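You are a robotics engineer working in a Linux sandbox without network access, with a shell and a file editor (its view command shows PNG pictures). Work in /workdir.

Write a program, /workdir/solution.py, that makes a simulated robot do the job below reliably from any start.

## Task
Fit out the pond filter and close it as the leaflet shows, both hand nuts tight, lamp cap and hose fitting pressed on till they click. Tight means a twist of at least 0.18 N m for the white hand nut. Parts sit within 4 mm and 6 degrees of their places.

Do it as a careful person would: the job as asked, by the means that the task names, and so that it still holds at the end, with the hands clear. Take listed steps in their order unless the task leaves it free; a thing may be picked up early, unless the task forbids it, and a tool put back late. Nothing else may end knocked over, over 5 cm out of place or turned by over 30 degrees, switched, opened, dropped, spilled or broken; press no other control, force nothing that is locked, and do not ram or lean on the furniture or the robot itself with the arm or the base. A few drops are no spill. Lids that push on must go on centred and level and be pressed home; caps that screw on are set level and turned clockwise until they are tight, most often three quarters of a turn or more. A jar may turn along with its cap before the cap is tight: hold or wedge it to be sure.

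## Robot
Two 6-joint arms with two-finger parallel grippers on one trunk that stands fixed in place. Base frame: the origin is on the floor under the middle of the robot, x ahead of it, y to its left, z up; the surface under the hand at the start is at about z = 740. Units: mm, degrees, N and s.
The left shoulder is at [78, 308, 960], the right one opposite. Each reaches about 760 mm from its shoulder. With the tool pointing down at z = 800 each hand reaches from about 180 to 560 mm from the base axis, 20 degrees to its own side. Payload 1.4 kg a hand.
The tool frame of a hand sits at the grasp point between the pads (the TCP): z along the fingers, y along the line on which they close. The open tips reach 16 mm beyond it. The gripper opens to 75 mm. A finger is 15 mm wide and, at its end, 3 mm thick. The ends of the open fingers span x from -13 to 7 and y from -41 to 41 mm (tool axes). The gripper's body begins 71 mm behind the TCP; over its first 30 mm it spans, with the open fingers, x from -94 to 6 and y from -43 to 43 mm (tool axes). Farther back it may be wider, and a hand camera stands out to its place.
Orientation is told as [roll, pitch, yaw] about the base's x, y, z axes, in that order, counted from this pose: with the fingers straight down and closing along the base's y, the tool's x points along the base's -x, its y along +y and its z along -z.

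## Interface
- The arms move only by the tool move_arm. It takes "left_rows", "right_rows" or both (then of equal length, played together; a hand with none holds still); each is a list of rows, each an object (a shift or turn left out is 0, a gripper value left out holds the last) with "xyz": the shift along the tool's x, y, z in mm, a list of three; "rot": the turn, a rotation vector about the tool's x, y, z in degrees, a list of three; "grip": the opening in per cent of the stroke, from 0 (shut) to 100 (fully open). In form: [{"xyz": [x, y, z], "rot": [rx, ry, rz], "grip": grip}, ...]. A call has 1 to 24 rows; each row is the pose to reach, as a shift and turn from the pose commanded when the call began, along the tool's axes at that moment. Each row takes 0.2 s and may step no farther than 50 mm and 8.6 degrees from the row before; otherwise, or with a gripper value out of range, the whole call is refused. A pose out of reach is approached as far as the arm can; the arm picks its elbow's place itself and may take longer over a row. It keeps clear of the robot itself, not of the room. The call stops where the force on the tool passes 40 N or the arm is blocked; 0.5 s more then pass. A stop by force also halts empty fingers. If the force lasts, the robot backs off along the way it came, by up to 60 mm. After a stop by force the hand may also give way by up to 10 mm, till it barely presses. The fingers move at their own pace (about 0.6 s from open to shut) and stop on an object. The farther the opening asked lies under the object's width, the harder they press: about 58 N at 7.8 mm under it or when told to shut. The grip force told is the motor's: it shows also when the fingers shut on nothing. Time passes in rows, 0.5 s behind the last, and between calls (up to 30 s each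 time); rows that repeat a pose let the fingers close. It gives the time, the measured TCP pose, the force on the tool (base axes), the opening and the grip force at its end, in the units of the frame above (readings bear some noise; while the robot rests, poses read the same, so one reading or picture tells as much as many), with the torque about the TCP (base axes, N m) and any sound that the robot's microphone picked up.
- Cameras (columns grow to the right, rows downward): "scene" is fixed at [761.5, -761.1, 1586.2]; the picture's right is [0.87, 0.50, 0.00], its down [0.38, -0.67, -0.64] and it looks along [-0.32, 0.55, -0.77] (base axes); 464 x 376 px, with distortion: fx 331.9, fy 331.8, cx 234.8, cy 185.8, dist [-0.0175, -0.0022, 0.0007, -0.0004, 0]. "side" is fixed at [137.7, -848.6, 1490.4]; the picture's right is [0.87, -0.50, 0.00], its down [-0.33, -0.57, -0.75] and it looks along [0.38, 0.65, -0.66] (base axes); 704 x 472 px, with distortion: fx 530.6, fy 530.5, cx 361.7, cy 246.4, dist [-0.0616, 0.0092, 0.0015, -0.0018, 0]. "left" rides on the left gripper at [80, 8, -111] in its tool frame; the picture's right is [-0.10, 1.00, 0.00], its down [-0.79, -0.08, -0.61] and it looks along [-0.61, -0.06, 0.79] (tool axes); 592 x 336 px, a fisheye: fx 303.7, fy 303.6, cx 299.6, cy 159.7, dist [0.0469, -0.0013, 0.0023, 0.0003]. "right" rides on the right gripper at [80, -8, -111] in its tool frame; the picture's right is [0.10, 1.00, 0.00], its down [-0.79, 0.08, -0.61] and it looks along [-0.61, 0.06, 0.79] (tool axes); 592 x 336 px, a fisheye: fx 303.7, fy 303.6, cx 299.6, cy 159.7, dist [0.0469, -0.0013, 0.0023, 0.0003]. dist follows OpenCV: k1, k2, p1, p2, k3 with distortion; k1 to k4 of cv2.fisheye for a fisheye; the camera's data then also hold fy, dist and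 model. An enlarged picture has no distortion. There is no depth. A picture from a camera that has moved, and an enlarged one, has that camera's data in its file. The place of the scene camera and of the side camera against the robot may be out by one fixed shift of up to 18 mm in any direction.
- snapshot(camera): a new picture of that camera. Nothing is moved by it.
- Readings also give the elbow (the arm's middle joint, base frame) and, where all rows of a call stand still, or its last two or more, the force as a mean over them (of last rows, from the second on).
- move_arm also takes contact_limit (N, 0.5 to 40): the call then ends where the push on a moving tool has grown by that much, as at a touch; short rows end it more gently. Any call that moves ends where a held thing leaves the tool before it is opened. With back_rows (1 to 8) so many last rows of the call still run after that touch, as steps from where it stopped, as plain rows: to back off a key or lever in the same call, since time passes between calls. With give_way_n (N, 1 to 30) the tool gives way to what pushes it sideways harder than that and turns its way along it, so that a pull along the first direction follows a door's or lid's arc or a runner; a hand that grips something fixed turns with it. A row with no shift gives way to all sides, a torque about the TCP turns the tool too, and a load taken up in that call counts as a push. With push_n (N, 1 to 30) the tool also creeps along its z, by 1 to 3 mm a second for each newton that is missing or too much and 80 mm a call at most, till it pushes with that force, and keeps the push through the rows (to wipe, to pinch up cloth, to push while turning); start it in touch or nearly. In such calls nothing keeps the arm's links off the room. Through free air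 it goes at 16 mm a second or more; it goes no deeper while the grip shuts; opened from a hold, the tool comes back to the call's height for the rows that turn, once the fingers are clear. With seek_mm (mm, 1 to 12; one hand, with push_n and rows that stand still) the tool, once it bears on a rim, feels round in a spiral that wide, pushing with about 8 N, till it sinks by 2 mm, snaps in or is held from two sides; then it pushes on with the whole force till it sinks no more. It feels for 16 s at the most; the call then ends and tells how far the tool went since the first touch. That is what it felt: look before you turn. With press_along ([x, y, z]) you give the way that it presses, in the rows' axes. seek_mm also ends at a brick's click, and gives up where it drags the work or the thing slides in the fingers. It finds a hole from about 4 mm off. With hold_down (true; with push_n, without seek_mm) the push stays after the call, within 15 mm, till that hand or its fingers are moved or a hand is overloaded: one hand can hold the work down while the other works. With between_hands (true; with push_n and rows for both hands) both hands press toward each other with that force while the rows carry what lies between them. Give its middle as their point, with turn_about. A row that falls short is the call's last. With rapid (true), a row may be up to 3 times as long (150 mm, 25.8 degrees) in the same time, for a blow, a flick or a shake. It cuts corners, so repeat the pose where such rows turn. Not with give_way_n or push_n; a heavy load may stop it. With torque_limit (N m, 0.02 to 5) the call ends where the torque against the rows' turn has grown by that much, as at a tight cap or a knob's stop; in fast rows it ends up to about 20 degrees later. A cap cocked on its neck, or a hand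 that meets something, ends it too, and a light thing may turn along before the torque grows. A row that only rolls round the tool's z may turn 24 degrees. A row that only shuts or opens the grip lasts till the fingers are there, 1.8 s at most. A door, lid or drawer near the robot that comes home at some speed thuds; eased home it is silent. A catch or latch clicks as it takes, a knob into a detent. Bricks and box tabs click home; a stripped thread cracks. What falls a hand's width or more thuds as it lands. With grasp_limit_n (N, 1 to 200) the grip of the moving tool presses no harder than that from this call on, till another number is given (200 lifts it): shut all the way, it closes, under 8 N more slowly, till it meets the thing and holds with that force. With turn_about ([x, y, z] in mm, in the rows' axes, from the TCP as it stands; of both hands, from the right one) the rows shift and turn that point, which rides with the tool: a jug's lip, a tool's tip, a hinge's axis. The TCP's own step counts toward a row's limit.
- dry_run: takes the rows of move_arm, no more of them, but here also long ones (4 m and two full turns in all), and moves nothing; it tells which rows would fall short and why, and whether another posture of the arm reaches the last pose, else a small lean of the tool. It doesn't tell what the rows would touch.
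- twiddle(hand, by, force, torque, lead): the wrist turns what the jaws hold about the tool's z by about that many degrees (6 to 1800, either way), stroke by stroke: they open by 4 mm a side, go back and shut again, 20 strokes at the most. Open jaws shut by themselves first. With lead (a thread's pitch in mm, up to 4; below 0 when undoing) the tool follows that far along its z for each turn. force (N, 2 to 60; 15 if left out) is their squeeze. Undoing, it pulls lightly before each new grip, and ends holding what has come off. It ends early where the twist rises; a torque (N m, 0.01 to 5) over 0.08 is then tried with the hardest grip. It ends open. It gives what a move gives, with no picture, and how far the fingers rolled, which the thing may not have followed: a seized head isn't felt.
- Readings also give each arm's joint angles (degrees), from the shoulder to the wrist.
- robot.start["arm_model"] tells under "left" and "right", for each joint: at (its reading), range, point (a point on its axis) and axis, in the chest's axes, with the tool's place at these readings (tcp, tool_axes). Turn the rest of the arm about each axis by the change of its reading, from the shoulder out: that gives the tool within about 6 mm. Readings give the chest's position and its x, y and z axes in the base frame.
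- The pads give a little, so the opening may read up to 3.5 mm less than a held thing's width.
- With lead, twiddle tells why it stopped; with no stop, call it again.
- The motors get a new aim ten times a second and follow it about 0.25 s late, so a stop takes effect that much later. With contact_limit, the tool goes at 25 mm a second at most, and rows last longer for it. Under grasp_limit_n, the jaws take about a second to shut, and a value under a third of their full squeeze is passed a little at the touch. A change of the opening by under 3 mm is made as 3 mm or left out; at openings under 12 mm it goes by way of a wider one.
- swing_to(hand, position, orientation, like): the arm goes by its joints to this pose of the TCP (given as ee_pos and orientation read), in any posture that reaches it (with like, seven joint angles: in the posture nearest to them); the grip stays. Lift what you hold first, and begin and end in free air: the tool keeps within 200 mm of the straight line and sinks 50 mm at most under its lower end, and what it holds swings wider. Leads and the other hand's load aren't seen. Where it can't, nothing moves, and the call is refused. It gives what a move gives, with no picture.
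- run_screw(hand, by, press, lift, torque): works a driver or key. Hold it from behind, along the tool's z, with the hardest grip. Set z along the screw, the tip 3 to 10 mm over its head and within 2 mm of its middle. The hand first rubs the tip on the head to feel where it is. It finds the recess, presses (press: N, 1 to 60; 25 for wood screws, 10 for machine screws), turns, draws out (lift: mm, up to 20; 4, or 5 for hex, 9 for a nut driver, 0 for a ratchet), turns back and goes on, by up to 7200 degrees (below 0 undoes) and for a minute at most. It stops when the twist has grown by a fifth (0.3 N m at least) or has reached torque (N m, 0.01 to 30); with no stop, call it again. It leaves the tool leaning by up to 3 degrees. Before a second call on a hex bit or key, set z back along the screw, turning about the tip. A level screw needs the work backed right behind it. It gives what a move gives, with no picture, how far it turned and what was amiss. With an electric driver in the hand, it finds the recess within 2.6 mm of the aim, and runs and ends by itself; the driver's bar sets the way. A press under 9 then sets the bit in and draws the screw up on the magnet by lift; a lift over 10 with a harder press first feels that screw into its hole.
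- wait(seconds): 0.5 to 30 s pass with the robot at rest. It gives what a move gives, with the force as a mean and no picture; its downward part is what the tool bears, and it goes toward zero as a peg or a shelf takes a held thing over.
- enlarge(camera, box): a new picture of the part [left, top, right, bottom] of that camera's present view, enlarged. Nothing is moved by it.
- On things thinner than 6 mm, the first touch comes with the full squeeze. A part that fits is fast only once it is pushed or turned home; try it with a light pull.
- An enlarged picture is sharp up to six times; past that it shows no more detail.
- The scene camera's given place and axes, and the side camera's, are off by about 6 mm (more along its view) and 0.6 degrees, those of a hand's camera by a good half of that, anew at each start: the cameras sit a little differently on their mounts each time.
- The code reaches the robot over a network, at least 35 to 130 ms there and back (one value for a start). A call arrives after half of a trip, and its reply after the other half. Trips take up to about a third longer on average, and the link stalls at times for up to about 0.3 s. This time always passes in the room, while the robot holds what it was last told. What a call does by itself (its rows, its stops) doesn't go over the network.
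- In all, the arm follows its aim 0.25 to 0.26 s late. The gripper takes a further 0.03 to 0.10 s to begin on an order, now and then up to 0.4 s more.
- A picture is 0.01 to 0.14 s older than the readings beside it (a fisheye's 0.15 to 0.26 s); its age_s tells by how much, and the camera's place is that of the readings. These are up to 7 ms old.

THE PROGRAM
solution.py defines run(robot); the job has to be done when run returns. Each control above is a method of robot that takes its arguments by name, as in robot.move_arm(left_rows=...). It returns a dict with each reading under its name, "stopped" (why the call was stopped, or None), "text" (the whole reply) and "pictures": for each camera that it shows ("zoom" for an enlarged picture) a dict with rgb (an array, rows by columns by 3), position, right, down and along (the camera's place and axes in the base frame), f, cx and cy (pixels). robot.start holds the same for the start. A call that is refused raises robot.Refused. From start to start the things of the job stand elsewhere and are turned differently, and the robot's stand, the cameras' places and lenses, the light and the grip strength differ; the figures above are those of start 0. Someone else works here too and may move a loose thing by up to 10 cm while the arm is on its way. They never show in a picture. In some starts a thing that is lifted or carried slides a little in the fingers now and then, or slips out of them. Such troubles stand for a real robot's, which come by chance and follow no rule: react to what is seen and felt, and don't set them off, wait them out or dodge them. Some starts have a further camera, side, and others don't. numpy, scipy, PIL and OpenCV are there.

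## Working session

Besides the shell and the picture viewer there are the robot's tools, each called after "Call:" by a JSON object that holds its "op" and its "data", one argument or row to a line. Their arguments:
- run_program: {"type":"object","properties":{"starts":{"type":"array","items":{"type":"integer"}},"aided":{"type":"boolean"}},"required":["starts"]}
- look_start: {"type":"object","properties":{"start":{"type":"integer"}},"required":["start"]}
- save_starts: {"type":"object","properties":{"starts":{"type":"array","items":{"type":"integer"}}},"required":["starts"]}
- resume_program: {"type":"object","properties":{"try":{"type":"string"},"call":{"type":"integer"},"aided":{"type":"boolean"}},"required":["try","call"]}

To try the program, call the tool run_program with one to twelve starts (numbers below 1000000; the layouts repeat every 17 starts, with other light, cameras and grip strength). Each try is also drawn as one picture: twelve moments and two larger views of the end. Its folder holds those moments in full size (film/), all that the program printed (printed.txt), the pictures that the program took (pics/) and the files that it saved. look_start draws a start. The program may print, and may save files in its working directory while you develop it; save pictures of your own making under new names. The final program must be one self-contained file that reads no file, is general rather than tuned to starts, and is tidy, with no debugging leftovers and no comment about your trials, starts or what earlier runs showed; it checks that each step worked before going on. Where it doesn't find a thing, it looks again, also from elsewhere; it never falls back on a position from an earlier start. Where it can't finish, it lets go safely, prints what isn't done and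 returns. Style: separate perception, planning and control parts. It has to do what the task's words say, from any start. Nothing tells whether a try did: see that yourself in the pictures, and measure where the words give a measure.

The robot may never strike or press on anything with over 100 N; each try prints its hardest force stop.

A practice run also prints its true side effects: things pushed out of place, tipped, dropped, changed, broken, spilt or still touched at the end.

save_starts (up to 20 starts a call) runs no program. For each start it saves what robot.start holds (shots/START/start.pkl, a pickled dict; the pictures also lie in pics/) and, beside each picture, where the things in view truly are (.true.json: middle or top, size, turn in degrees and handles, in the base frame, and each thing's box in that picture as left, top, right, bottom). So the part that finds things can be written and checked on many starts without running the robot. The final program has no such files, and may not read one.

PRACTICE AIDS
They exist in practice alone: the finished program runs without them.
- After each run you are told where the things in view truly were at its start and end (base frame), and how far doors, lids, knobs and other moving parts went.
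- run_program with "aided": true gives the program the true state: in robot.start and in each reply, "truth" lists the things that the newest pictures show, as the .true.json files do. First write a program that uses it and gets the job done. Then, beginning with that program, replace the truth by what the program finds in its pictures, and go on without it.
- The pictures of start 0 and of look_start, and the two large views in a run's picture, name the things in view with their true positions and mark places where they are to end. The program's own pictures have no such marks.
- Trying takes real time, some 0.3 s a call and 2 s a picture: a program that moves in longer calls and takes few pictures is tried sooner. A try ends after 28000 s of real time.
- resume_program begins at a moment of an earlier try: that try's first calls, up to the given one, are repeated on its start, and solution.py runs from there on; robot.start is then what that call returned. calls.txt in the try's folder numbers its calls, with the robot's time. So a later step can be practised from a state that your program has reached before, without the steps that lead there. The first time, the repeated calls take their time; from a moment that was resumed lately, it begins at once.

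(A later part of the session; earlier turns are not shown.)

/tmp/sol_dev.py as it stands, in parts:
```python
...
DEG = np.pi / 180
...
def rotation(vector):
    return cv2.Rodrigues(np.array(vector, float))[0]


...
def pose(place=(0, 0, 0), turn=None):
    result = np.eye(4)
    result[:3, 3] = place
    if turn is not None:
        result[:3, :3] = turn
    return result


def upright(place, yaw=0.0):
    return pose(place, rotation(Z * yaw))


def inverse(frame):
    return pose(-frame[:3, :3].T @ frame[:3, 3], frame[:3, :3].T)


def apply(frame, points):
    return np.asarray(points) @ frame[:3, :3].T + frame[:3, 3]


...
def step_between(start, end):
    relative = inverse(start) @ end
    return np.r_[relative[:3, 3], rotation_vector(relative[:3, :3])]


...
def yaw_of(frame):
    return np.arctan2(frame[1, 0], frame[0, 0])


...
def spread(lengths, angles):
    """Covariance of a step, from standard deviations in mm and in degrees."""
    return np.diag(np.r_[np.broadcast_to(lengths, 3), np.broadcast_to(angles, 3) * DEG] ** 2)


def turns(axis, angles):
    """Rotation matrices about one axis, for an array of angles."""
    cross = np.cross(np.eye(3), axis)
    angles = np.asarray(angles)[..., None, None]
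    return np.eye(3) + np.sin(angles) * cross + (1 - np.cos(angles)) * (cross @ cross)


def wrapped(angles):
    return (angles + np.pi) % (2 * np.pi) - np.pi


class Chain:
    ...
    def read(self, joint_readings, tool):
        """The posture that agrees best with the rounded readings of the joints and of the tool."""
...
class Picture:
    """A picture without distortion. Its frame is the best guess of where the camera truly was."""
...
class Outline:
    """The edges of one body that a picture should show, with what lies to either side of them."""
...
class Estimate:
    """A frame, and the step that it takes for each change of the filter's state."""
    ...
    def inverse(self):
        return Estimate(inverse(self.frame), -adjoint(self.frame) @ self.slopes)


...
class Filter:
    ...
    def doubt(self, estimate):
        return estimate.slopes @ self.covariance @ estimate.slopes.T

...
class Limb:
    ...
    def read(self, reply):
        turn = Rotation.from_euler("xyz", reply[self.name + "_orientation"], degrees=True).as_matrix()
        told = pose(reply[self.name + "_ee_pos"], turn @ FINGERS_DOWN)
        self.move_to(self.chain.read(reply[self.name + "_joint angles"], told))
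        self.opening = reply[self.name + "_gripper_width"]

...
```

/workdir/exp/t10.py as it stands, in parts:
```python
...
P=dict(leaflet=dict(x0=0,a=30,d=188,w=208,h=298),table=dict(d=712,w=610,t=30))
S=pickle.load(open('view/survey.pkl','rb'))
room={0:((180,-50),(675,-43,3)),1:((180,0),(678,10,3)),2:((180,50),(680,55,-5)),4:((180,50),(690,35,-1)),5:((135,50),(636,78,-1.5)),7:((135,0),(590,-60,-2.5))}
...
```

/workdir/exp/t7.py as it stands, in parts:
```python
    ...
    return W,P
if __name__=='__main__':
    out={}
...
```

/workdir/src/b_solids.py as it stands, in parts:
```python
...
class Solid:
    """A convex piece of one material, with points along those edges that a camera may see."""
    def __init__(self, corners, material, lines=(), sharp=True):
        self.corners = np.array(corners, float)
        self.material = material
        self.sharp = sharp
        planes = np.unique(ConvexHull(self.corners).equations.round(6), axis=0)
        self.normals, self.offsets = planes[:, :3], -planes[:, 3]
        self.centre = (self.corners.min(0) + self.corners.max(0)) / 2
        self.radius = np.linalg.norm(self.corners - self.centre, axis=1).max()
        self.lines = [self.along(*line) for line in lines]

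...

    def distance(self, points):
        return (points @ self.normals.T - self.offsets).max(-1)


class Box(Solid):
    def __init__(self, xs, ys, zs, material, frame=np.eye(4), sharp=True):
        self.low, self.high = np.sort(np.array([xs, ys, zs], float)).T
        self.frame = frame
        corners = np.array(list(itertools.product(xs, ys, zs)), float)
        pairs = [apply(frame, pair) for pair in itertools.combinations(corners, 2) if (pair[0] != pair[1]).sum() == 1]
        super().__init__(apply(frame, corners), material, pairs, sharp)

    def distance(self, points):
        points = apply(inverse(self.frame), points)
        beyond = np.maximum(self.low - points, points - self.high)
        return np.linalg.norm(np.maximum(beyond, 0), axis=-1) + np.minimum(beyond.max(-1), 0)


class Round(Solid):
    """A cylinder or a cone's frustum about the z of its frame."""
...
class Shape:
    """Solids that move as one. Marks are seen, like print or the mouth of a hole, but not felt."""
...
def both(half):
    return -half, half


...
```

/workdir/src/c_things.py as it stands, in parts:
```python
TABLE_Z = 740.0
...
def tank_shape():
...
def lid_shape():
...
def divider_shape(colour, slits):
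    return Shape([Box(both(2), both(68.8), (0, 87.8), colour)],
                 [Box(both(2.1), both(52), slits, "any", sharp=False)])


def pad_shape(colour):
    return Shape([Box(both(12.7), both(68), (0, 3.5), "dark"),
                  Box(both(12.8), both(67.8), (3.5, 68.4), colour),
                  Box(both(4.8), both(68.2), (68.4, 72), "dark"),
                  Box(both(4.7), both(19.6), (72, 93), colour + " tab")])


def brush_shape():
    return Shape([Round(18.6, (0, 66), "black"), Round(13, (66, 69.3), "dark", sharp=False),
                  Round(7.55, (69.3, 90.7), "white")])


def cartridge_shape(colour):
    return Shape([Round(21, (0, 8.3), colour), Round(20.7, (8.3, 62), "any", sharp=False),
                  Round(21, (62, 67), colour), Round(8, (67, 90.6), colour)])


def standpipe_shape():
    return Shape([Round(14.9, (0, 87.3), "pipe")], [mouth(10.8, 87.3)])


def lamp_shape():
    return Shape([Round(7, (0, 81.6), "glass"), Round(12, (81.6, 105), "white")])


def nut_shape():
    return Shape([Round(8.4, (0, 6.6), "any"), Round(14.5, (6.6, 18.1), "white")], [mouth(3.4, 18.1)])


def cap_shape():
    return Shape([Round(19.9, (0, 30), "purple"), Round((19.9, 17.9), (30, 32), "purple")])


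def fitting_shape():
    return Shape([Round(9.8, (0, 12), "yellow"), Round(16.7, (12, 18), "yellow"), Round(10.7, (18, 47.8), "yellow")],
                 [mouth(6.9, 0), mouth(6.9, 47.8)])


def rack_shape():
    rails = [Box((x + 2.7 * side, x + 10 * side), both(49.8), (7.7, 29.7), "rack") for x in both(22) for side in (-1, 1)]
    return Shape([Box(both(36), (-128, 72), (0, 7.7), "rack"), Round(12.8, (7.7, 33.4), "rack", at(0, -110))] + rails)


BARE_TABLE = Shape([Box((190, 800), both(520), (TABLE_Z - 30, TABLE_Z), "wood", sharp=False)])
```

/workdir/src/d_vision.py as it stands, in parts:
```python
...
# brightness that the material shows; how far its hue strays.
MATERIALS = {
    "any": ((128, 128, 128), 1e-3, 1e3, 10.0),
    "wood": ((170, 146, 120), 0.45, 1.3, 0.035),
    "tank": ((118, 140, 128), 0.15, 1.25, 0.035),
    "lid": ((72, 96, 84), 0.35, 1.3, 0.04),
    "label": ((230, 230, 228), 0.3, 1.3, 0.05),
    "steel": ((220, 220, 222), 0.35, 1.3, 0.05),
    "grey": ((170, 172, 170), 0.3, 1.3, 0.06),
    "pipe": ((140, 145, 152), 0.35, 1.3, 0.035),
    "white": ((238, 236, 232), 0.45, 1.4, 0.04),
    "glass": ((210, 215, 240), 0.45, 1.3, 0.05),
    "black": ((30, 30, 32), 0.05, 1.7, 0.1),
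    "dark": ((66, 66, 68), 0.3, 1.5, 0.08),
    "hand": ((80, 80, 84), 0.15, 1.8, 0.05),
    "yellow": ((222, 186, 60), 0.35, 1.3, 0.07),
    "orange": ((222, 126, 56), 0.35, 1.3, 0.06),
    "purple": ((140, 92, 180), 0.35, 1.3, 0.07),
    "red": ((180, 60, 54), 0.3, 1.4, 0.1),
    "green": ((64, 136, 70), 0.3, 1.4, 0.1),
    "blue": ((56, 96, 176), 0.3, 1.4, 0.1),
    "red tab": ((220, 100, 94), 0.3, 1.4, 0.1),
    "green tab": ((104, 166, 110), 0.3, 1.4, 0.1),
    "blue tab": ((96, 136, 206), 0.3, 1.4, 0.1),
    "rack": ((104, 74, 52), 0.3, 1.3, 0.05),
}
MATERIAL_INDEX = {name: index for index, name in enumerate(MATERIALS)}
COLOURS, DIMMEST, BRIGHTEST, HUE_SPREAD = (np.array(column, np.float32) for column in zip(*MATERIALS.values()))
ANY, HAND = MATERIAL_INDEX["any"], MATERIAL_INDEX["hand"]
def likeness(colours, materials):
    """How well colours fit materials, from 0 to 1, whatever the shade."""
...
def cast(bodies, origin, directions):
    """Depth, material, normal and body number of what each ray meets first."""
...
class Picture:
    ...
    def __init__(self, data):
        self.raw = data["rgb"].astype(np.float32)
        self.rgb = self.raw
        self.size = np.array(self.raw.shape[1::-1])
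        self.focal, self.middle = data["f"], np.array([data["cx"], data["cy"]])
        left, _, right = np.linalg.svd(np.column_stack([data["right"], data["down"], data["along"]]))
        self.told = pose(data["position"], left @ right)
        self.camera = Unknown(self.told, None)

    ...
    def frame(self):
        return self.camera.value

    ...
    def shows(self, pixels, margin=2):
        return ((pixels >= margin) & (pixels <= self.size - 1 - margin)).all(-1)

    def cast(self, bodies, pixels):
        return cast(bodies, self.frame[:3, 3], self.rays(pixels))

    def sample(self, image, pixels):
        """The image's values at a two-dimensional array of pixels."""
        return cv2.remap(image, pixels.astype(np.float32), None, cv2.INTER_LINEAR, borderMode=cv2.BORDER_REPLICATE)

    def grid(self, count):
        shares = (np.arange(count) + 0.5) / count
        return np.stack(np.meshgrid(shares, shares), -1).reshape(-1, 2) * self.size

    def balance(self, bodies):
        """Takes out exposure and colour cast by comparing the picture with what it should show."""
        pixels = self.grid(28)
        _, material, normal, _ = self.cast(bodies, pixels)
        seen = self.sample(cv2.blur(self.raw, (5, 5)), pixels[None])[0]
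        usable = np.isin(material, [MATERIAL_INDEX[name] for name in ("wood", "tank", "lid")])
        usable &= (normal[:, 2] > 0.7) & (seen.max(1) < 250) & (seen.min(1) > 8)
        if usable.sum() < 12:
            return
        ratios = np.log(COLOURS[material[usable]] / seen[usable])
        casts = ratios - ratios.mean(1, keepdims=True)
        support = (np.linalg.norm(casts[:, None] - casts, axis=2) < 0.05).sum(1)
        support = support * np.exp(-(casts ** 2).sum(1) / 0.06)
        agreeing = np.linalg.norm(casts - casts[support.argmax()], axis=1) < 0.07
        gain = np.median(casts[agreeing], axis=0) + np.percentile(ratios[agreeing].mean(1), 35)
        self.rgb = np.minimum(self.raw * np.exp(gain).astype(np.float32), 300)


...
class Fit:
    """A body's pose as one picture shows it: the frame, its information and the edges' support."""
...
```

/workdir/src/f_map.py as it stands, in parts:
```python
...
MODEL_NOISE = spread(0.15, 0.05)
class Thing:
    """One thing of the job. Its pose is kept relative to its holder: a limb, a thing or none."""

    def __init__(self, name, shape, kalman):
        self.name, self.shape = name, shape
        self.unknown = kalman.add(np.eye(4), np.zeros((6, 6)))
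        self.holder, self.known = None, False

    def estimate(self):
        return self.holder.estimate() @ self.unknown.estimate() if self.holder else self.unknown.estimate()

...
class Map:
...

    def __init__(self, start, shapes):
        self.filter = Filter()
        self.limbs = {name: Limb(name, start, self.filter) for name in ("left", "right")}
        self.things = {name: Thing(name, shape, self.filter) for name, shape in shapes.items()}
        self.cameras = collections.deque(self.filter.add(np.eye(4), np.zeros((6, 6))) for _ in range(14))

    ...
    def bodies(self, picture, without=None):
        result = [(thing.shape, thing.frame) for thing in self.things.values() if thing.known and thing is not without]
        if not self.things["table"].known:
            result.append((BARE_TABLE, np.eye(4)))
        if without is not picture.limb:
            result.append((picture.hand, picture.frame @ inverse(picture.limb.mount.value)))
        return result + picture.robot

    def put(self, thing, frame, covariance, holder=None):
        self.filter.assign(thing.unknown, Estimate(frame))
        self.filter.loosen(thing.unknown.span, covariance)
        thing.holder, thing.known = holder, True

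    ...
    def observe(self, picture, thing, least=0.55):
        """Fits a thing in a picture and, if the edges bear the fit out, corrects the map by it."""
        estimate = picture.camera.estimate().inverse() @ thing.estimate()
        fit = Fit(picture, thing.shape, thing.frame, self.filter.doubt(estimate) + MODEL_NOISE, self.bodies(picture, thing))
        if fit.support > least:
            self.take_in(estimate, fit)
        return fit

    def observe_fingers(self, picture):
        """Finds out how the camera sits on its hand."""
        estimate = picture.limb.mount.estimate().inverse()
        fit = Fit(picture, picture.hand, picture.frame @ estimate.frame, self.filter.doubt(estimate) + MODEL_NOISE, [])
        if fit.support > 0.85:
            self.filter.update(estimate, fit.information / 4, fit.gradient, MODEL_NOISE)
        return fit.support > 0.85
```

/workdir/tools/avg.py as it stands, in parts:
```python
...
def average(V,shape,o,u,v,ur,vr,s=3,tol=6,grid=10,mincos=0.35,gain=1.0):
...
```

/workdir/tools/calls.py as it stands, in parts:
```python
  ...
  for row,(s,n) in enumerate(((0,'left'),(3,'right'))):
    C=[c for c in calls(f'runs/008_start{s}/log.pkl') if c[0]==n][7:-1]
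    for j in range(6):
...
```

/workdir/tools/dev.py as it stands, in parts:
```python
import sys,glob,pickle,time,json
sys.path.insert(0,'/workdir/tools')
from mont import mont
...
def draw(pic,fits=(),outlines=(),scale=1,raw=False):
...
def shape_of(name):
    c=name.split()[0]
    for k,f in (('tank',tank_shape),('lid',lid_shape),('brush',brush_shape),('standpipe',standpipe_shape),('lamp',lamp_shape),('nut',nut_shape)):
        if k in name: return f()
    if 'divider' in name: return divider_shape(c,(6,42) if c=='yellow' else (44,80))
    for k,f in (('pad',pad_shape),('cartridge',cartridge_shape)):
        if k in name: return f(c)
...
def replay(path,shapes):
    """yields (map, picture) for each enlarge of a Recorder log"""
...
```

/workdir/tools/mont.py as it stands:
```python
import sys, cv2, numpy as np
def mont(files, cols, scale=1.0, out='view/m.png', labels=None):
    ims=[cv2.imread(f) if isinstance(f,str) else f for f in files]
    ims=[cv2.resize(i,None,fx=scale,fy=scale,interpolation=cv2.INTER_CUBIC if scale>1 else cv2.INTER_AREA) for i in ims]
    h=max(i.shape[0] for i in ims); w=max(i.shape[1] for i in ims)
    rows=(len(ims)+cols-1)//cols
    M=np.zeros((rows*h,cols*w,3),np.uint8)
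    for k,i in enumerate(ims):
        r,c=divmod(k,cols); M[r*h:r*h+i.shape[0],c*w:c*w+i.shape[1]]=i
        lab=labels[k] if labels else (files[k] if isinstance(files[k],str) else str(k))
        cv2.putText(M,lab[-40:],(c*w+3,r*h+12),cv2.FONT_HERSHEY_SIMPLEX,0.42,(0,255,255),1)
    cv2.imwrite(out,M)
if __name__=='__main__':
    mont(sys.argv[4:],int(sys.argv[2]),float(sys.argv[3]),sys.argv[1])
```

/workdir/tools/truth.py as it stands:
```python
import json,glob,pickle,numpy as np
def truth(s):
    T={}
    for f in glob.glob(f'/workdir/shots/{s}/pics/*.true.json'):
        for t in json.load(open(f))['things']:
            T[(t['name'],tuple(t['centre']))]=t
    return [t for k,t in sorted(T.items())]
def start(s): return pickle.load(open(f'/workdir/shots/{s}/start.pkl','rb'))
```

```bash
cd /workdir; python - <<'E'
s=open('src/c_robot.py').read()
s=s[:s.index('TRUNK =')]+'''TRUNK = Shape([Box((-100, 162), both(420), (793, 857), "hand", sharp=False),
               Round(45, (857, 1700), "hand", sharp=False)])
'''
open('src/c_robot.py','w').write(s)
s=open('src/c_things.py').read()
s=s[:s.index('BARE_TABLE')]+'''def leaflet_shape():
    board = pose((0, 0, 3), rotation(Y * 30 * DEG))
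    return Shape([Box((0, 188), both(208.5), (0, 3), "label"), Box((0, 3), both(208.5), (0, 301), "label", board)],
                 [Box((-0.1, 0), both(199), (10, 268), "any", board, sharp=False)])


def table_shape():
    """The table, with its origin on the middle of its top, its two posts and the fence to its left."""
    posts = [Box((295, 356), (545 * side, 609 * side), (0, 1200), "any", sharp=False) for side in (-1, 1)]
    fence = Box((-900, 900), (680, 720), (-700, 1200), "any", sharp=False)
    return Shape([Box(both(356), both(609), (-30, 0), "wood"), fence] + posts)


BARE_TABLE = Shape([Box((190, 800), both(500), (TABLE_Z - 30, TABLE_Z), "wood", sharp=False)])
'''
open('src/c_things.py','w').write(s)
s=open('src/d_vision.py').read()
a=s.index('MATERIALS = {'); b=s.index('MATERIAL_INDEX =')
s=s[:a]+'''MATERIALS = {
    "any": ((128, 128, 128), 1e-3, 1e3, 10.0),
    "wood": ((164, 145, 123), 0.45, 1.35, 0.025),
    "tank": ((128, 148, 138), 0.17, 1.25, 0.03),
    "lid": ((78, 92, 83), 0.4, 1.45, 0.03),
    "label": ((228, 226, 220), 0.45, 1.35, 0.035),
    "steel": ((240, 242, 246), 0.33, 1.3, 0.04),
    "grey": ((160, 163, 162), 0.4, 1.3, 0.04),
    "pipe": ((162, 166, 168), 0.3, 1.15, 0.03),
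    "white": ((246, 244, 241), 0.42, 1.3, 0.035),
    "glass": ((205, 208, 223), 0.5, 1.3, 0.035),
    "black": ((31, 32, 35), 0.03, 1.7, 0.1),
    "dark": ((83, 84, 86), 0.3, 1.35, 0.04),
    "hand": ((92, 91, 92), 0.2, 1.7, 0.04),
    "yellow": ((245, 208, 85), 0.33, 1.2, 0.06),
    "orange": ((224, 131, 70), 0.4, 1.3, 0.06),
    "purple": ((116, 88, 152), 0.35, 1.5, 0.06),
    "red": ((174, 66, 60), 0.25, 1.3, 0.08),
    "green": ((72, 130, 81), 0.22, 1.35, 0.07),
    "blue": ((57, 90, 157), 0.3, 1.35, 0.07),
    "red tab": ((202, 104, 97), 0.4, 1.3, 0.08),
    "green tab": ((109, 165, 116), 0.4, 1.3, 0.06),
    "blue tab": ((93, 125, 187), 0.4, 1.3, 0.06),
    "rack": ((100, 80, 66), 0.3, 1.4, 0.055),
}
'''+s[b:]
s=s.replace('''        self.raw = data["rgb"].astype(np.float32)
        self.rgb = self.raw
''','''        self.raw = data["rgb"]
        self.rgb = self.raw.astype(np.float32)
''')
s=s.replace("seen = self.sample(cv2.blur(self.raw, (5, 5)), pixels[None])[0]","seen = self.sample(cv2.blur(self.raw, (5, 5)), pixels[None])[0].astype(float)")
open('src/d_vision.py','w').write(s)

s=open('src/b_solids.py').read()
s=s.replace('''        planes = np.unique(ConvexHull(self.corners).equations.round(6), axis=0)
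''','''        hull = ConvexHull(self.corners)
        planes, self.volume = np.unique(hull.equations.round(6), axis=0), hull.volume
''')
s=s.replace('''    def distance(self, points):
        return np.min([solid.distance(points) for solid in self.solids], axis=0)
''','''    def distance(self, points):
        return np.min([solid.distance(points) for solid in self.solids], axis=0)

    @functools.cached_property
    def weight_centre(self):
        return np.average([solid.centre for solid in self.solids], axis=0, weights=[s.volume for s in self.solids])

    @functools.cached_property
    def rests(self):
        """The poses, standing first, in which it can lie on a top when it is tipped about its y."""
        profile, centre = self.corners[:, ::2], self.weight_centre[::2]
        hull, result = ConvexHull(profile), []
        for ends, (x, z, offset) in sorted(zip(hull.simplices, hull.equations), key=lambda side: side[1][1]):
            along = (profile[ends] - centre) @ [z, -x]
            if x > -1e-6 and min(along.max(), -along.min()) > max(2, -0.15 * (centre @ [x, z] + offset)):
                result.append(pose(-offset * Z, rotation(Y * np.arctan2(x, -z))))
        return result
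''')
open('src/b_solids.py','w').write(s)
E
cat > src/g_search.py <<'E'


# ======================================================================================
# Perception: searching for things
# ======================================================================================

CELL = np.array([6.0, 6.0, 9.0])
LEVELS = 13


def resting(frame, shift, yaw, lean=0.2):
    """Covariance of a thing that rests on something level, in the thing's own axes."""
    turn = np.kron(np.eye(2), frame[:3, :3])
    return turn.T @ spread((shift, shift, 0.3), (lean, lean, yaw)) @ turn


def agreement(picture, shape, frame, others):
    """How well the colours fit where the picture should show the shape, and how many pixels that is."""
    corners = apply(inverse(picture.frame) @ frame, shape.corners)
    pixels = picture.pixels(corners)
    low, high = np.clip(pixels.min(0), 0, picture.size - 1), np.clip(pixels.max(0), 0, picture.size - 1)
    if (high - low).min() < 4 or corners[:, 2].max() < 30:
        return 0.0, 0.0
    pixels = low + picture.grid(20) / picture.size * (high - low)
    _, material, _, owner = picture.cast([(shape, frame)] + others, pixels)
    own = (owner == 0) & (material != ANY)
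    if own.sum() < 6:
        return 0.0, 0.0
    fits = likeness(picture.sample(picture.rgb, pixels[None, own])[0], material[own])
    shares = np.bincount(material[own])[material[own]] ** -0.5
    return float(np.average(np.minimum(fits / 0.6, 1), weights=shares)), own.mean() * (high - low).prod()


@functools.lru_cache(maxsize=None)
def template(shape, rest_number):
    """Points with materials and weights: for the resting shape's inside and, below zero, for the air round it."""
    rng, rest = np.random.default_rng(0), shape.rests[rest_number]
    corners = apply(rest, shape.corners)
    points = rng.uniform(corners.min(0) - (18, 18, 0), corners.max(0) + (18, 18, 0), (30000, 3))
    points = points[points[:, 2] < LEVELS * CELL[2]]
    local, materials = apply(inverse(rest), points), np.full(len(points), ANY)
    for solid in shape.solids:
        materials[solid.distance(local) < 0] = MATERIAL_INDEX[solid.material]
    gaps = Solid(corners, "any").distance(points)
    air = np.flatnonzero((gaps > 7) & (gaps < 18))
    rows = []
    for material in set(materials) - {ANY}:
        own = np.flatnonzero(materials == material)
        own = own[:int(60 * (len(own) / (materials != ANY).sum()) ** 0.5)]
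        if len(own) > 3:
            nearest = np.linalg.norm(points[air[:1500], None] - points[own], axis=2).argmin(0)
            rows += [(points[own], material, 1.0), (points[air[nearest]], material, -0.7)]
    total = sum(len(some) for some, _, weight in rows if weight > 0)
    return [(some, material, weight / total) for some, material, weight in rows]


class Sight:
    """A coarse copy of a picture, with what the map expects in it and where a grid's points fall."""

    COUNT = 197

    def __init__(self, picture, points, bodies):
        self.picture, self.pixels = picture, picture.grid(self.COUNT)
        self.colours = cv2.resize(picture.rgb, (self.COUNT,) * 2, interpolation=cv2.INTER_AREA).reshape(-1, 3)
        self.depth, self.novelty = np.full(len(self.pixels), np.inf), np.full(len(self.pixels), 0.5)
        local = apply(inverse(picture.frame), points).astype(np.float32)
        pixels = picture.pixels(local)
        cells = np.clip(pixels / picture.size * self.COUNT, 0, self.COUNT - 1).astype(np.int32)
        self.index = cells[:, 1] * self.COUNT + cells[:, 0]
        self.distance = np.where(picture.shows(pixels) & (local[:, 2] > 30), np.linalg.norm(local, axis=1), 1e9)
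        self.expect(bodies)

    def expect(self, bodies):
        depth, material, _, _ = self.picture.cast(bodies, self.pixels)
        nearer = depth < self.depth
        self.depth[nearer] = depth[nearer]
        self.novelty[nearer] = np.where(material[nearer] == ANY, 0.5,
                                        1 - 0.8 * likeness(self.colours[nearer], material[nearer]))
        self.weight = ((self.distance < np.minimum(self.depth[self.index] + 4, 1e4)) * 400 / self.distance).astype("f4")

    def evidence(self, material):
        return (likeness(self.colours, material) * self.novelty).astype("f4")[self.index] * self.weight


class Search:
    """Looks in some pictures for things that rest on the table, between two of its corners."""

    def __init__(self, world, pictures, low=(90, -760), high=(900, 760), floor=TABLE_Z):
        self.world, self.pictures = world, pictures
        self.origin = np.r_[low, floor]
        self.counts = np.r_[np.subtract(high, low) / CELL[:2] + 1, LEVELS].astype(int)
        points = self.origin + (np.indices(self.counts).reshape(3, -1).T + (0, 0, 0.5)) * CELL
        self.sights = [Sight(picture, points, world.bodies(picture)) for picture in pictures]

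    def volume(self, material):
        total = sum(sight.evidence(material) for sight in self.sights)
        return ((total + 0.03) / (sum(sight.weight for sight in self.sights) + 0.3)).reshape(self.counts)

    def proposals(self, part, rest_numbers, count=4):
        """The likeliest poses, the best first."""
        margin = int(2 * part.shape.radius / CELL[0]) + 5
        volumes, found = {}, []
        for number in rest_numbers:
            rest = part.shape.rests[number]
            yaws = part.distinct_yaws(rest)
            scores = np.zeros((len(yaws), *self.counts[:2]), "f4")
            for points, material, weight in template(part.shape, number):
                if material not in volumes:
                    volumes[material] = np.pad(self.volume(material).transpose(2, 0, 1),
                                               ((0, 0), (margin, margin), (margin, margin)))
                for score, turn in zip(scores, turns(Z, yaws)):
                    for i, j, k in np.floor(points @ turn.T / CELL + (margin + 0.5, margin + 0.5, 0)).astype(int):
                        score += weight * volumes[material][k, i:i + self.counts[0], j:j + self.counts[1]]
            for _ in range(count):
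                which, i, j = np.unravel_index(scores.argmax(), scores.shape)
                found.append((scores[which, i, j], upright(self.origin + CELL * (i, j, 0), yaws[which]) @ rest))
                alike = abs(wrapped(yaws - yaws[which])) < 50 * DEG
                scores[alike, max(i - 4, 0):i + 5, max(j - 4, 0):j + 5] = -1
        found.sort(key=lambda entry: -entry[0])
        return [frame for score, frame in found if score > max(0.06, 0.6 * found[0][0])][:2 * count]

    def judge(self, thing, frame):
        """Fits a proposal in the pictures that show most of it. Gives its merit and the fitted pose."""
        world, shape = self.world, thing.shape
        others = {picture: world.bodies(picture, thing) for picture in self.pictures}
        areas = {picture: agreement(picture, shape, frame, others[picture])[1] for picture in self.pictures}
        best = [picture for picture in sorted(areas, key=areas.get, reverse=True)[:3] if areas[picture] > 150]
        merits, own = [], resting(frame, 5, 7 * thing.part.has_heading(frame))
        for picture in best:
            camera = world.filter.doubt(picture.camera.estimate().inverse() @ Estimate(frame))
            fit = Fit(picture, shape, frame, own + camera + MODEL_NOISE, others[picture])
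            merits.append((fit.support * agreement(picture, shape, fit.frame, others[picture])[0], fit.frame))
        if not merits:
            return 0.0, frame
        merit = np.average([merit for merit, _ in merits], weights=[areas[picture] ** 0.5 for picture in best])
        return merit, max(merits, key=lambda entry: entry[0])[1]

    def find(self, thing, rest_numbers=(0,), least=0.45):
        """Puts the thing on the map where it fits best, if it fits well enough anywhere."""
        judged = [(*self.judge(thing, frame), frame) for frame in self.proposals(thing.part, rest_numbers)]
        thing.merits = [round(entry[0], 2) for entry in judged]
        merit, fitted, proposed = max(judged, key=lambda entry: entry[0], default=(0, None, None))
        if merit < least:
            return False
        self.world.put(thing, proposed, resting(proposed, 8, 8 * thing.part.has_heading(proposed)))
        self.world.observe_in(self.pictures, thing)
        for sight in self.sights:
            sight.expect([(thing.shape, thing.frame)])
        return True
E
python - <<'E'
s=open('/workdir/src/f_map.py').read()
s=s.replace('''    def __init__(self, name, shape, kalman):
        self.name, self.shape = name, shape
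''','''    def __init__(self, name, part, kalman):
        self.name, self.part, self.shape = name, part, part.shape
''')
s=s.replace("def __init__(self, start, shapes):","def __init__(self, start, parts):").replace("{name: Thing(name, shape, self.filter) for name, shape in shapes.items()}","{name: Thing(name, part, self.filter) for name, part in parts.items()}")
s=s.replace('''    def observe_fingers(''','''    def observe_in(self, pictures, thing):
        """Observes a thing in several pictures, beginning with the one that shows most of it."""
        areas = [agreement(picture, thing.shape, thing.frame, self.bodies(picture, thing))[1] for picture in pictures]
        return [self.observe(pictures[k], thing) for k in np.argsort(areas)[::-1][:5] if areas[k] > 150]

    def observe_fingers(''')
open('/workdir/src/f_map.py','w').write(s)
E
cat >> src/c_things.py <<'E'


class Part:
    """A kind of thing: its shape and the number of turns about its z that leave it the same (0: any turn)."""

    def __init__(self, shape, symmetry=1):
        self.shape, self.symmetry = shape, symmetry

    def has_heading(self, frame):
        return self.symmetry > 0 or abs(frame[2, 2]) < 0.9

    def distinct_yaws(self, rest):
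        if not self.has_heading(rest):
            return np.zeros(1)
        return np.arange(0, 360 / (self.symmetry if abs(rest[2, 2]) > 0.9 else 1), 10) * DEG


def job_parts():
    """The things of the job, in the order in which they are best searched for."""
    brush, nut = Part(brush_shape(), 0), Part(nut_shape(), 0)
    return {"table": Part(table_shape()), "tank": Part(tank_shape()), "lid": Part(lid_shape()),
            "leaflet": Part(leaflet_shape()),
            **{colour + " pad": Part(pad_shape(colour), 2) for colour in ("blue", "red", "green")},
            **{colour + " cartridge": Part(cartridge_shape(colour), 0) for colour in ("orange", "purple")},
            "rack": Part(rack_shape()), "yellow divider": Part(divider_shape("yellow", (6, 42)), 2),
            "white divider": Part(divider_shape("white", (44, 80)), 2), "lamp": Part(lamp_shape(), 0),
            "brush 1": brush, "brush 2": brush, "brush 3": brush, "standpipe": Part(standpipe_shape(), 0),
            "lamp cap": Part(cap_shape(), 0), "hose fitting": Part(fitting_shape(), 0), "nut 1": nut, "nut 2": nut}
E
cat > exp/t11.py <<'E'
import sys; sys.path[:0]=['/workdir/tools']
from dev import *
from truth import truth
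parts=job_parts()
def test(s):
    t0=time.time(); W,gen=replay(f'runs/008_start{s}/log.pkl',parts); P=list(gen); [W.observe_fingers(p) for p in P]; T=W.things
    for i in (2,7):
        S=Search(W,[P[i]])
        if not T['tank'].known: S.find(T['tank']); print('tank',T['tank'].merits)
    W.observe_in(P[:5],T['tank']); W.observe_in(P[5:],T['tank'])
    S=Search(W,P); S.find(T['lid']); print('lid',T['lid'].merits)
    W.put(T['table'],upright((510,0,740)),spread((30,60,.1),(.02,.02,1))); print('table',[round(W.observe(P[i],T['table']).support,2) for i in(5,9,8,0,4,1,6)],T['table'].frame[:2,3])
    S=Search(W,P); S8=Search(W,P,floor=748); print('t',time.time()-t0)
    for n,t in T.items():
        if t.known: continue
        ok=(S8 if 'divider' in n or n=='lamp' else S).find(t,range(len(t.shape.rests)) if 'fitting' in n else (0,))
        print('%s %s%s'%(n,t.merits,'' if ok else ' MISSING'),end='; ')
    print('\ntime',time.time()-t0)
    for t in truth(s):
        kind=[w for w in t['name'].split() if w in('tank','lid','pad','cartridge','divider','lamp','brush','standpipe','nut')][0]
        c=[u for n,u in T.items() if kind in n and 'cap' not in n and u.known and (kind not in('pad','cartridge','divider') or t['name'].split()[0] in n)]
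        if not c: continue
        u=min(c,key=lambda u:np.linalg.norm(u.frame[:2,3]-t['centre'][:2])); e=u.frame[:2,3]-t['centre'][:2]
        y=wrapped((yaw_of(u.frame)-t['yaw']*DEG)*u.part.symmetry)/max(1,u.part.symmetry)/DEG
        print(kind,e.round(0),round(y),end='; ')
    print(); return W,P
if __name__=='__main__':
    for n,p in parts.items(): print(n,[(round(np.degrees(np.arccos(r[2,2]))),round(r[2,3],1)) for r in p.shape.rests],end='; ') if len(sys.argv)<2 else 0
    for s in sys.argv[1:] or [0]: W,P=test(int(s))
E
python exp/t11.py | sed 's/np.float64//g'
```

```text
table [(0, (700.0)), (90, (900.0)), (180, (1200.0))]; tank [(0, (-5.0)), (87, (149.7)), (180, (128.0))]; lid [(0, (-0.0)), (180, (28.5))]; leaflet [(0, (-0.0)), (98, (186.7))]; blue pad [(0, (-0.0)), (90, (12.8))]; red pad [(0, (-0.0)), (90, (12.8))]; green pad [(0, (-0.0)), (90, (12.8))]; orange cartridge [(0, (-0.0)), (90, (21.0))]; purple cartridge [(0, (-0.0)), (90, (21.0))]; rack [(0, (-0.0)), (100, (36.8)), (180, (33.4))]; yellow divider [(90, (2.0))]; white divider [(90, (2.0))]; lamp [(86, (7.0)), (180, (105.0))]; brush 1 [(0, (-0.0)), (90, (18.6))]; brush 2 [(0, (-0.0)), (90, (18.6))]; brush 3 [(0, (-0.0)), (90, (18.6))]; standpipe [(0, (-0.0)), (90, (14.9)), (180, (87.3))]; lamp cap [(0, (-0.0)), (90, (19.9)), (180, (32.0))]; hose fitting [(0, (-0.0)), (101, (19.9)), (180, (47.8))]; nut 1 [(0, (-0.0)), (47, (6.2)), (90, (14.5)), (180, (18.1))]; nut 2 [(0, (-0.0)), (47, (6.2)), (90, (14.5)), (180, (18.1))]; tank [(0.69), (0.67), (0.81), (0.65)]
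lid [(0.87), (0.62), (0.31), (0.88)]
table [0.82, 0.77, 0.73, 0.56, 0.53, 0.24, 0.18] [541.09 -70.41]
t 6.4505510330200195
leaflet [(0.47), (0.66), (0.48), (0.51)]; blue pad [(0.59), (0.15), (0.23)]; red pad [(0.7), (0.4), (0.51)]; green pad [(0.85), (0.84), (0.23), (0.37)]; orange cartridge [(0.81)]; purple cartridge [(0.6), (0.08), (0.05), (0.2)]; rack [(0.31), (0.38), (0.25), (0.24)] MISSING; yellow divider [(0.09), (0.07), (0.06), (0.13)] MISSING; white divider [(0.67), (0.54), (0.39), (0.71)]; lamp [(0.38), (0.3), (0.37), (0.2)] MISSING; brush 1 [(0.77), (0.8), (0.5)]; brush 2 [(0.77), (0.5)]; brush 3 [(0.49)]; standpipe [(0.84), (0.53), (0.49)]; lamp cap [(0.87)]; hose fitting [(0.28), (0.64), (0.31), (0.26), (0.24), (0.41), (0.41), (0.35)]; nut 1 [(0.96), (0.44), (0.77), (0.22)]; nut 2 [(0.43), (0.78), (0.23), (0.41)]; 
time 21.238869190216064
brush [8. 7.] 0; brush [ 8. 12.] 0; brush [ 3. 13.] 0; pad [ 6. 19.] 3; tank [21. 14.] 2; lid [31. 11.] 2; pad [10. 14.] 2; standpipe [13. 14.] 0; cartridge [10.  9.] 0; cartridge [4. 7.] 0; pad [12.  7.] 2; divider [436.  86.] 53; nut [ 23. -14.] 0; nut [31. -6.] 0; 
```

```bash
cd /workdir; python - <<'E'
s=open('src/b_solids.py').read()
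s=s.replace("hull, result = ConvexHull(profile), []","hull, result = ConvexHull(profile), [np.eye(4)]")
s=s.replace("if x > -1e-6 and min(along.max(), -along.min()) > max(2, -0.15 * (centre @ [x, z] + offset)):","if x > -1e-6 and z > -0.5 and min(along.max(), -along.min()) > max(2, -0.1 * (centre @ [x, z] + offset)):")
open('src/b_solids.py','w').write(s)
E
cat >> tools/dev.py <<'E'
def overlay_map(W,p,scale=1):
    return np.ascontiguousarray(draw(p,outlines=[Outline(p,t.shape,t.frame,W.bodies(p,t)) for t in W.things.values() if t.known],scale=scale)[::-1,::-1])
E
cat >> exp/t11.py <<'E'
    mont([overlay_map(W,p) for p in P],5,0.66,labels=['']*10)
E
python exp/t11.py 0 | sed 's/np.float64//g'
```

```text
tank [(0.7), (0.68), (0.66), (0.77)]
lid [(0.92), (0.69), (0.42), (0.23)]
table [0.49, 0.74, 0.77, 0.92, 0.82, 0.89, 0.84] [540.5  -54.15]
t 6.333111047744751
leaflet [(0.64), (0.68), (0.6), (0.38)]; blue pad [(0.65), (0.2), (0.5)]; red pad [(0.79), (0.45), (0.16)]; green pad [(0.85), (0.86), (0.28)]; orange cartridge [(0.8)]; purple cartridge [(0.77), (0.11), (0.19)]; rack [(0.33), (0.23), (0.4), (0.19)] MISSING; yellow divider [(0.6), (0.54), (0.33), (0.16)]; white divider [(0.19), (0.73), (0.54), (0.5)]; lamp [(0.79), (0.22)]; brush 1 [(0.82), (0.77), (0.7)]; brush 2 [(0.77), (0.7)]; brush 3 [(0.7)]; standpipe [(0.85)]; lamp cap [(0.88)]; hose fitting [(0.88), (0.61), (0.41), (0.43), (0.36), (0.37), (0.09)]; nut 1 [(0.94), (0.97)]; nut 2 [(0.94)]; 
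time 19.62668251991272
brush [11. -3.] 0; brush [10. -4.] 0; brush [11. -6.] 0; pad [ 9. -6.] 0; tank [ 7. -5.] 0; lid [ 3. -5.] -1; pad [ 9. -5.] -1; standpipe [ 9. -4.] 0; cartridge [10. -4.] 0; cartridge [11. -3.] 0; pad [ 9. -3.] -1; lamp [ 6. -2.] 0; divider [8. 0.] 0; nut [ 3. -4.] 0; nut [ 2. -5.] 0; divider [ 7. -2.] 0; 
```

View /workdir/view/m.png

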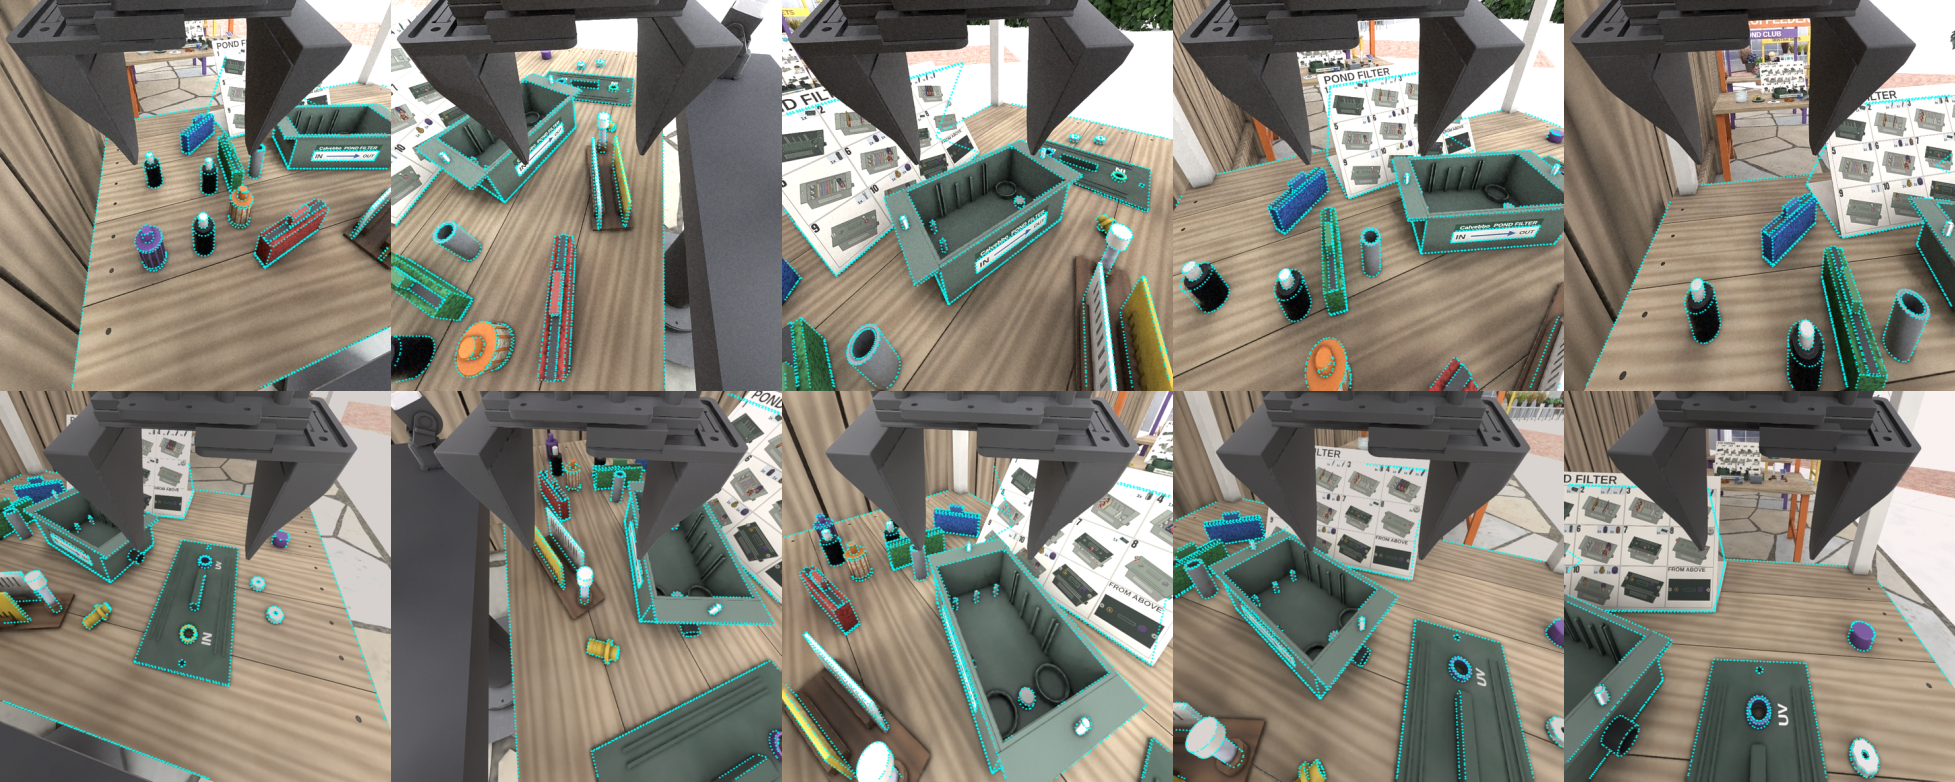

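```bash
cd /workdir; cat > exp/t12.py <<'E'
import sys; sys.path[:0]=['/workdir/tools']
from dev import *
from truth import truth
parts=job_parts(); G=pickle.load(open('view/survey.pkl','rb'))
for s in range(9):
    W,gen=replay(f'runs/008_start{s}/log.pkl',parts); P=list(gen); [W.observe_fingers(p) for p in P]; T=W.things
    t=[t for t in truth(s) if 'tank' in t['name']][0]; F=upright([*t['centre'][:2],740],t['yaw']*DEG)
    for i in (2,7,3,8):
        p=P[i]; true=p.frame@inverse(Picture(G[s][i][0]).frame)@F; S=Search(W,[p]); k=T['tank']; out=[]
        for f in S.proposals(k.part,(0,)):
            m,g=S.judge(k,f); e=step_between(true,g); out.append('%.2f(%d,%d)'%(m,np.linalg.norm(e[:3]),np.linalg.norm(e[3:])/DEG))
        W.put(k,F,spread(.1,.1)); f=Fit(p,k.shape,F,W.filter.doubt(p.camera.estimate().inverse()@k.estimate()),W.bodies(p,k)); e=step_between(true,f.frame); k.known=False
        print(s,i,' '.join(out),'| direct %.2f(%d,%d)'%(f.support,np.linalg.norm(e[:3]),np.linalg.norm(e[3:])/DEG))
E
python exp/t12.py
```

```text
0 2 0.70(1,179) 0.68(2,179) 0.66(2,179) 0.77(3,0) | direct 0.85(1,0)
0 7 0.74(1,179) 0.80(1,0) 0.73(1,179) 0.12(102,73) | direct 0.85(1,0)
0 3 0.67(4,179) 0.82(0,0) 0.67(3,179) 0.80(6,1) | direct 0.89(0,0)
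0 8 0.85(1,0) 0.79(1,179) 0.78(1,179) 0.41(47,8) | direct 0.87(1,0)
1 2 0.63(7,179) 0.82(1,0) 0.64(11,179) 0.69(1,179) | direct 0.86(2,0)
1 7 0.74(1,179) 0.75(1,179) 0.89(1,0) 0.89(1,0) | direct 0.90(1,0)
1 3 0.49(4,179) 0.50(6,179) 0.72(4,0) 0.50(4,179) | direct 0.75(4,0)
1 8 0.85(1,0) 0.69(5,179) 0.77(1,179) 0.83(1,0) | direct 0.89(1,0)
2 2 0.76(1,1) 0.58(1,179) 0.77(2,1) 0.33(64,90) | direct 0.84(1,0)
2 7 0.91(1,0) 0.92(1,0) 0.60(5,179) 0.84(1,2) | direct 0.92(1,0)
2 3 0.73(3,1) 0.77(2,0) 0.54(2,179) 0.19(78,90) | direct 0.77(1,0)
2 8 0.36(303,75) 0.84(1,0) 0.57(0,179) 0.79(0,2) | direct 0.86(1,0)
3 2 0.78(2,179) 0.79(1,179) 0.39(82,179) 0.32(41,175) | direct 0.91(2,0)
3 7 0.86(1,179) 0.90(1,0) 0.87(0,179) 0.54(15,2) | direct 0.91(1,0)
3 3 0.75(1,179) 0.81(1,1) 0.32(100,89) 0.29(98,90) | direct 0.87(1,0)
3 8 0.77(1,179) 0.82(1,0) 0.83(1,0) 0.76(1,179) | direct 0.85(1,0)
4 2 0.55(5,179) 0.66(1,179) 0.67(2,179) 0.84(0,0) | direct 0.85(0,0)
4 7 0.73(0,179) 0.85(0,0) 0.63(3,179) 0.43(60,179) | direct 0.88(0,0)
4 3 0.68(2,179) 0.83(0,0) 0.84(0,0) 0.47(16,179) | direct 0.85(0,0)
4 8 0.84(0,0) 0.74(6,179) 0.73(6,179) 0.82(0,0) | direct 0.86(0,0)
5 2 0.73(1,179) 0.48(62,179) 0.08(112,108) 0.28(93,4) | direct 0.88(0,0)
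5 7 0.85(0,0) 0.82(2,179) 0.72(12,179) 0.43(36,8) | direct 0.86(1,0)
5 3 0.63(1,179) 0.82(0,0) 0.75(4,3) 0.60(4,179) | direct 0.88(0,0)
5 8 0.69(5,178) 0.64(4,3) 0.65(3,179) 0.66(6,3) | direct 0.74(3,0)
6 2 0.70(1,179) 0.86(1,0) 0.54(8,179) 0.35(93,89) | direct 0.87(1,0)
6 7 0.81(1,179) 0.88(1,0) 0.81(1,179) 0.22(77,91) | direct 0.91(1,0)
6 3 0.70(1,179) 0.80(1,0) 0.70(2,179) 0.81(0,1) | direct 0.87(2,0)
6 8 0.76(1,179) 0.82(0,0) 0.76(0,179) 0.76(1,179) | direct 0.88(0,0)
7 2 0.69(1,179) 0.08(85,98) 0.31(122,179) 0.38(101,1) | direct 0.84(1,0)
7 7 0.90(0,179) 0.94(0,0) 0.54(8,179) 0.89(0,179) | direct 0.98(0,0)
7 3 0.71(1,179) 0.91(0,0) 0.32(78,179) 0.90(0,0) | direct 0.91(0,0)
7 8 0.75(0,179) 0.89(0,0) 0.89(0,0) 0.75(0,179) | direct 0.90(0,0)
8 2 0.86(0,0) 0.66(0,179) 0.86(0,0) 0.80(3,1) | direct 0.86(0,0)
8 7 0.91(1,0) 0.27(86,89) 0.22(87,89) 0.62(1,179) | direct 0.91(1,0)
8 3 0.82(0,0) 0.82(0,0) 0.36(78,89) 0.64(1,179) | direct 0.87(0,0)
8 8 0.76(4,0) 0.56(1,179) 0.30(43,178) 0.83(0,0) | direct 0.83(0,0)
```

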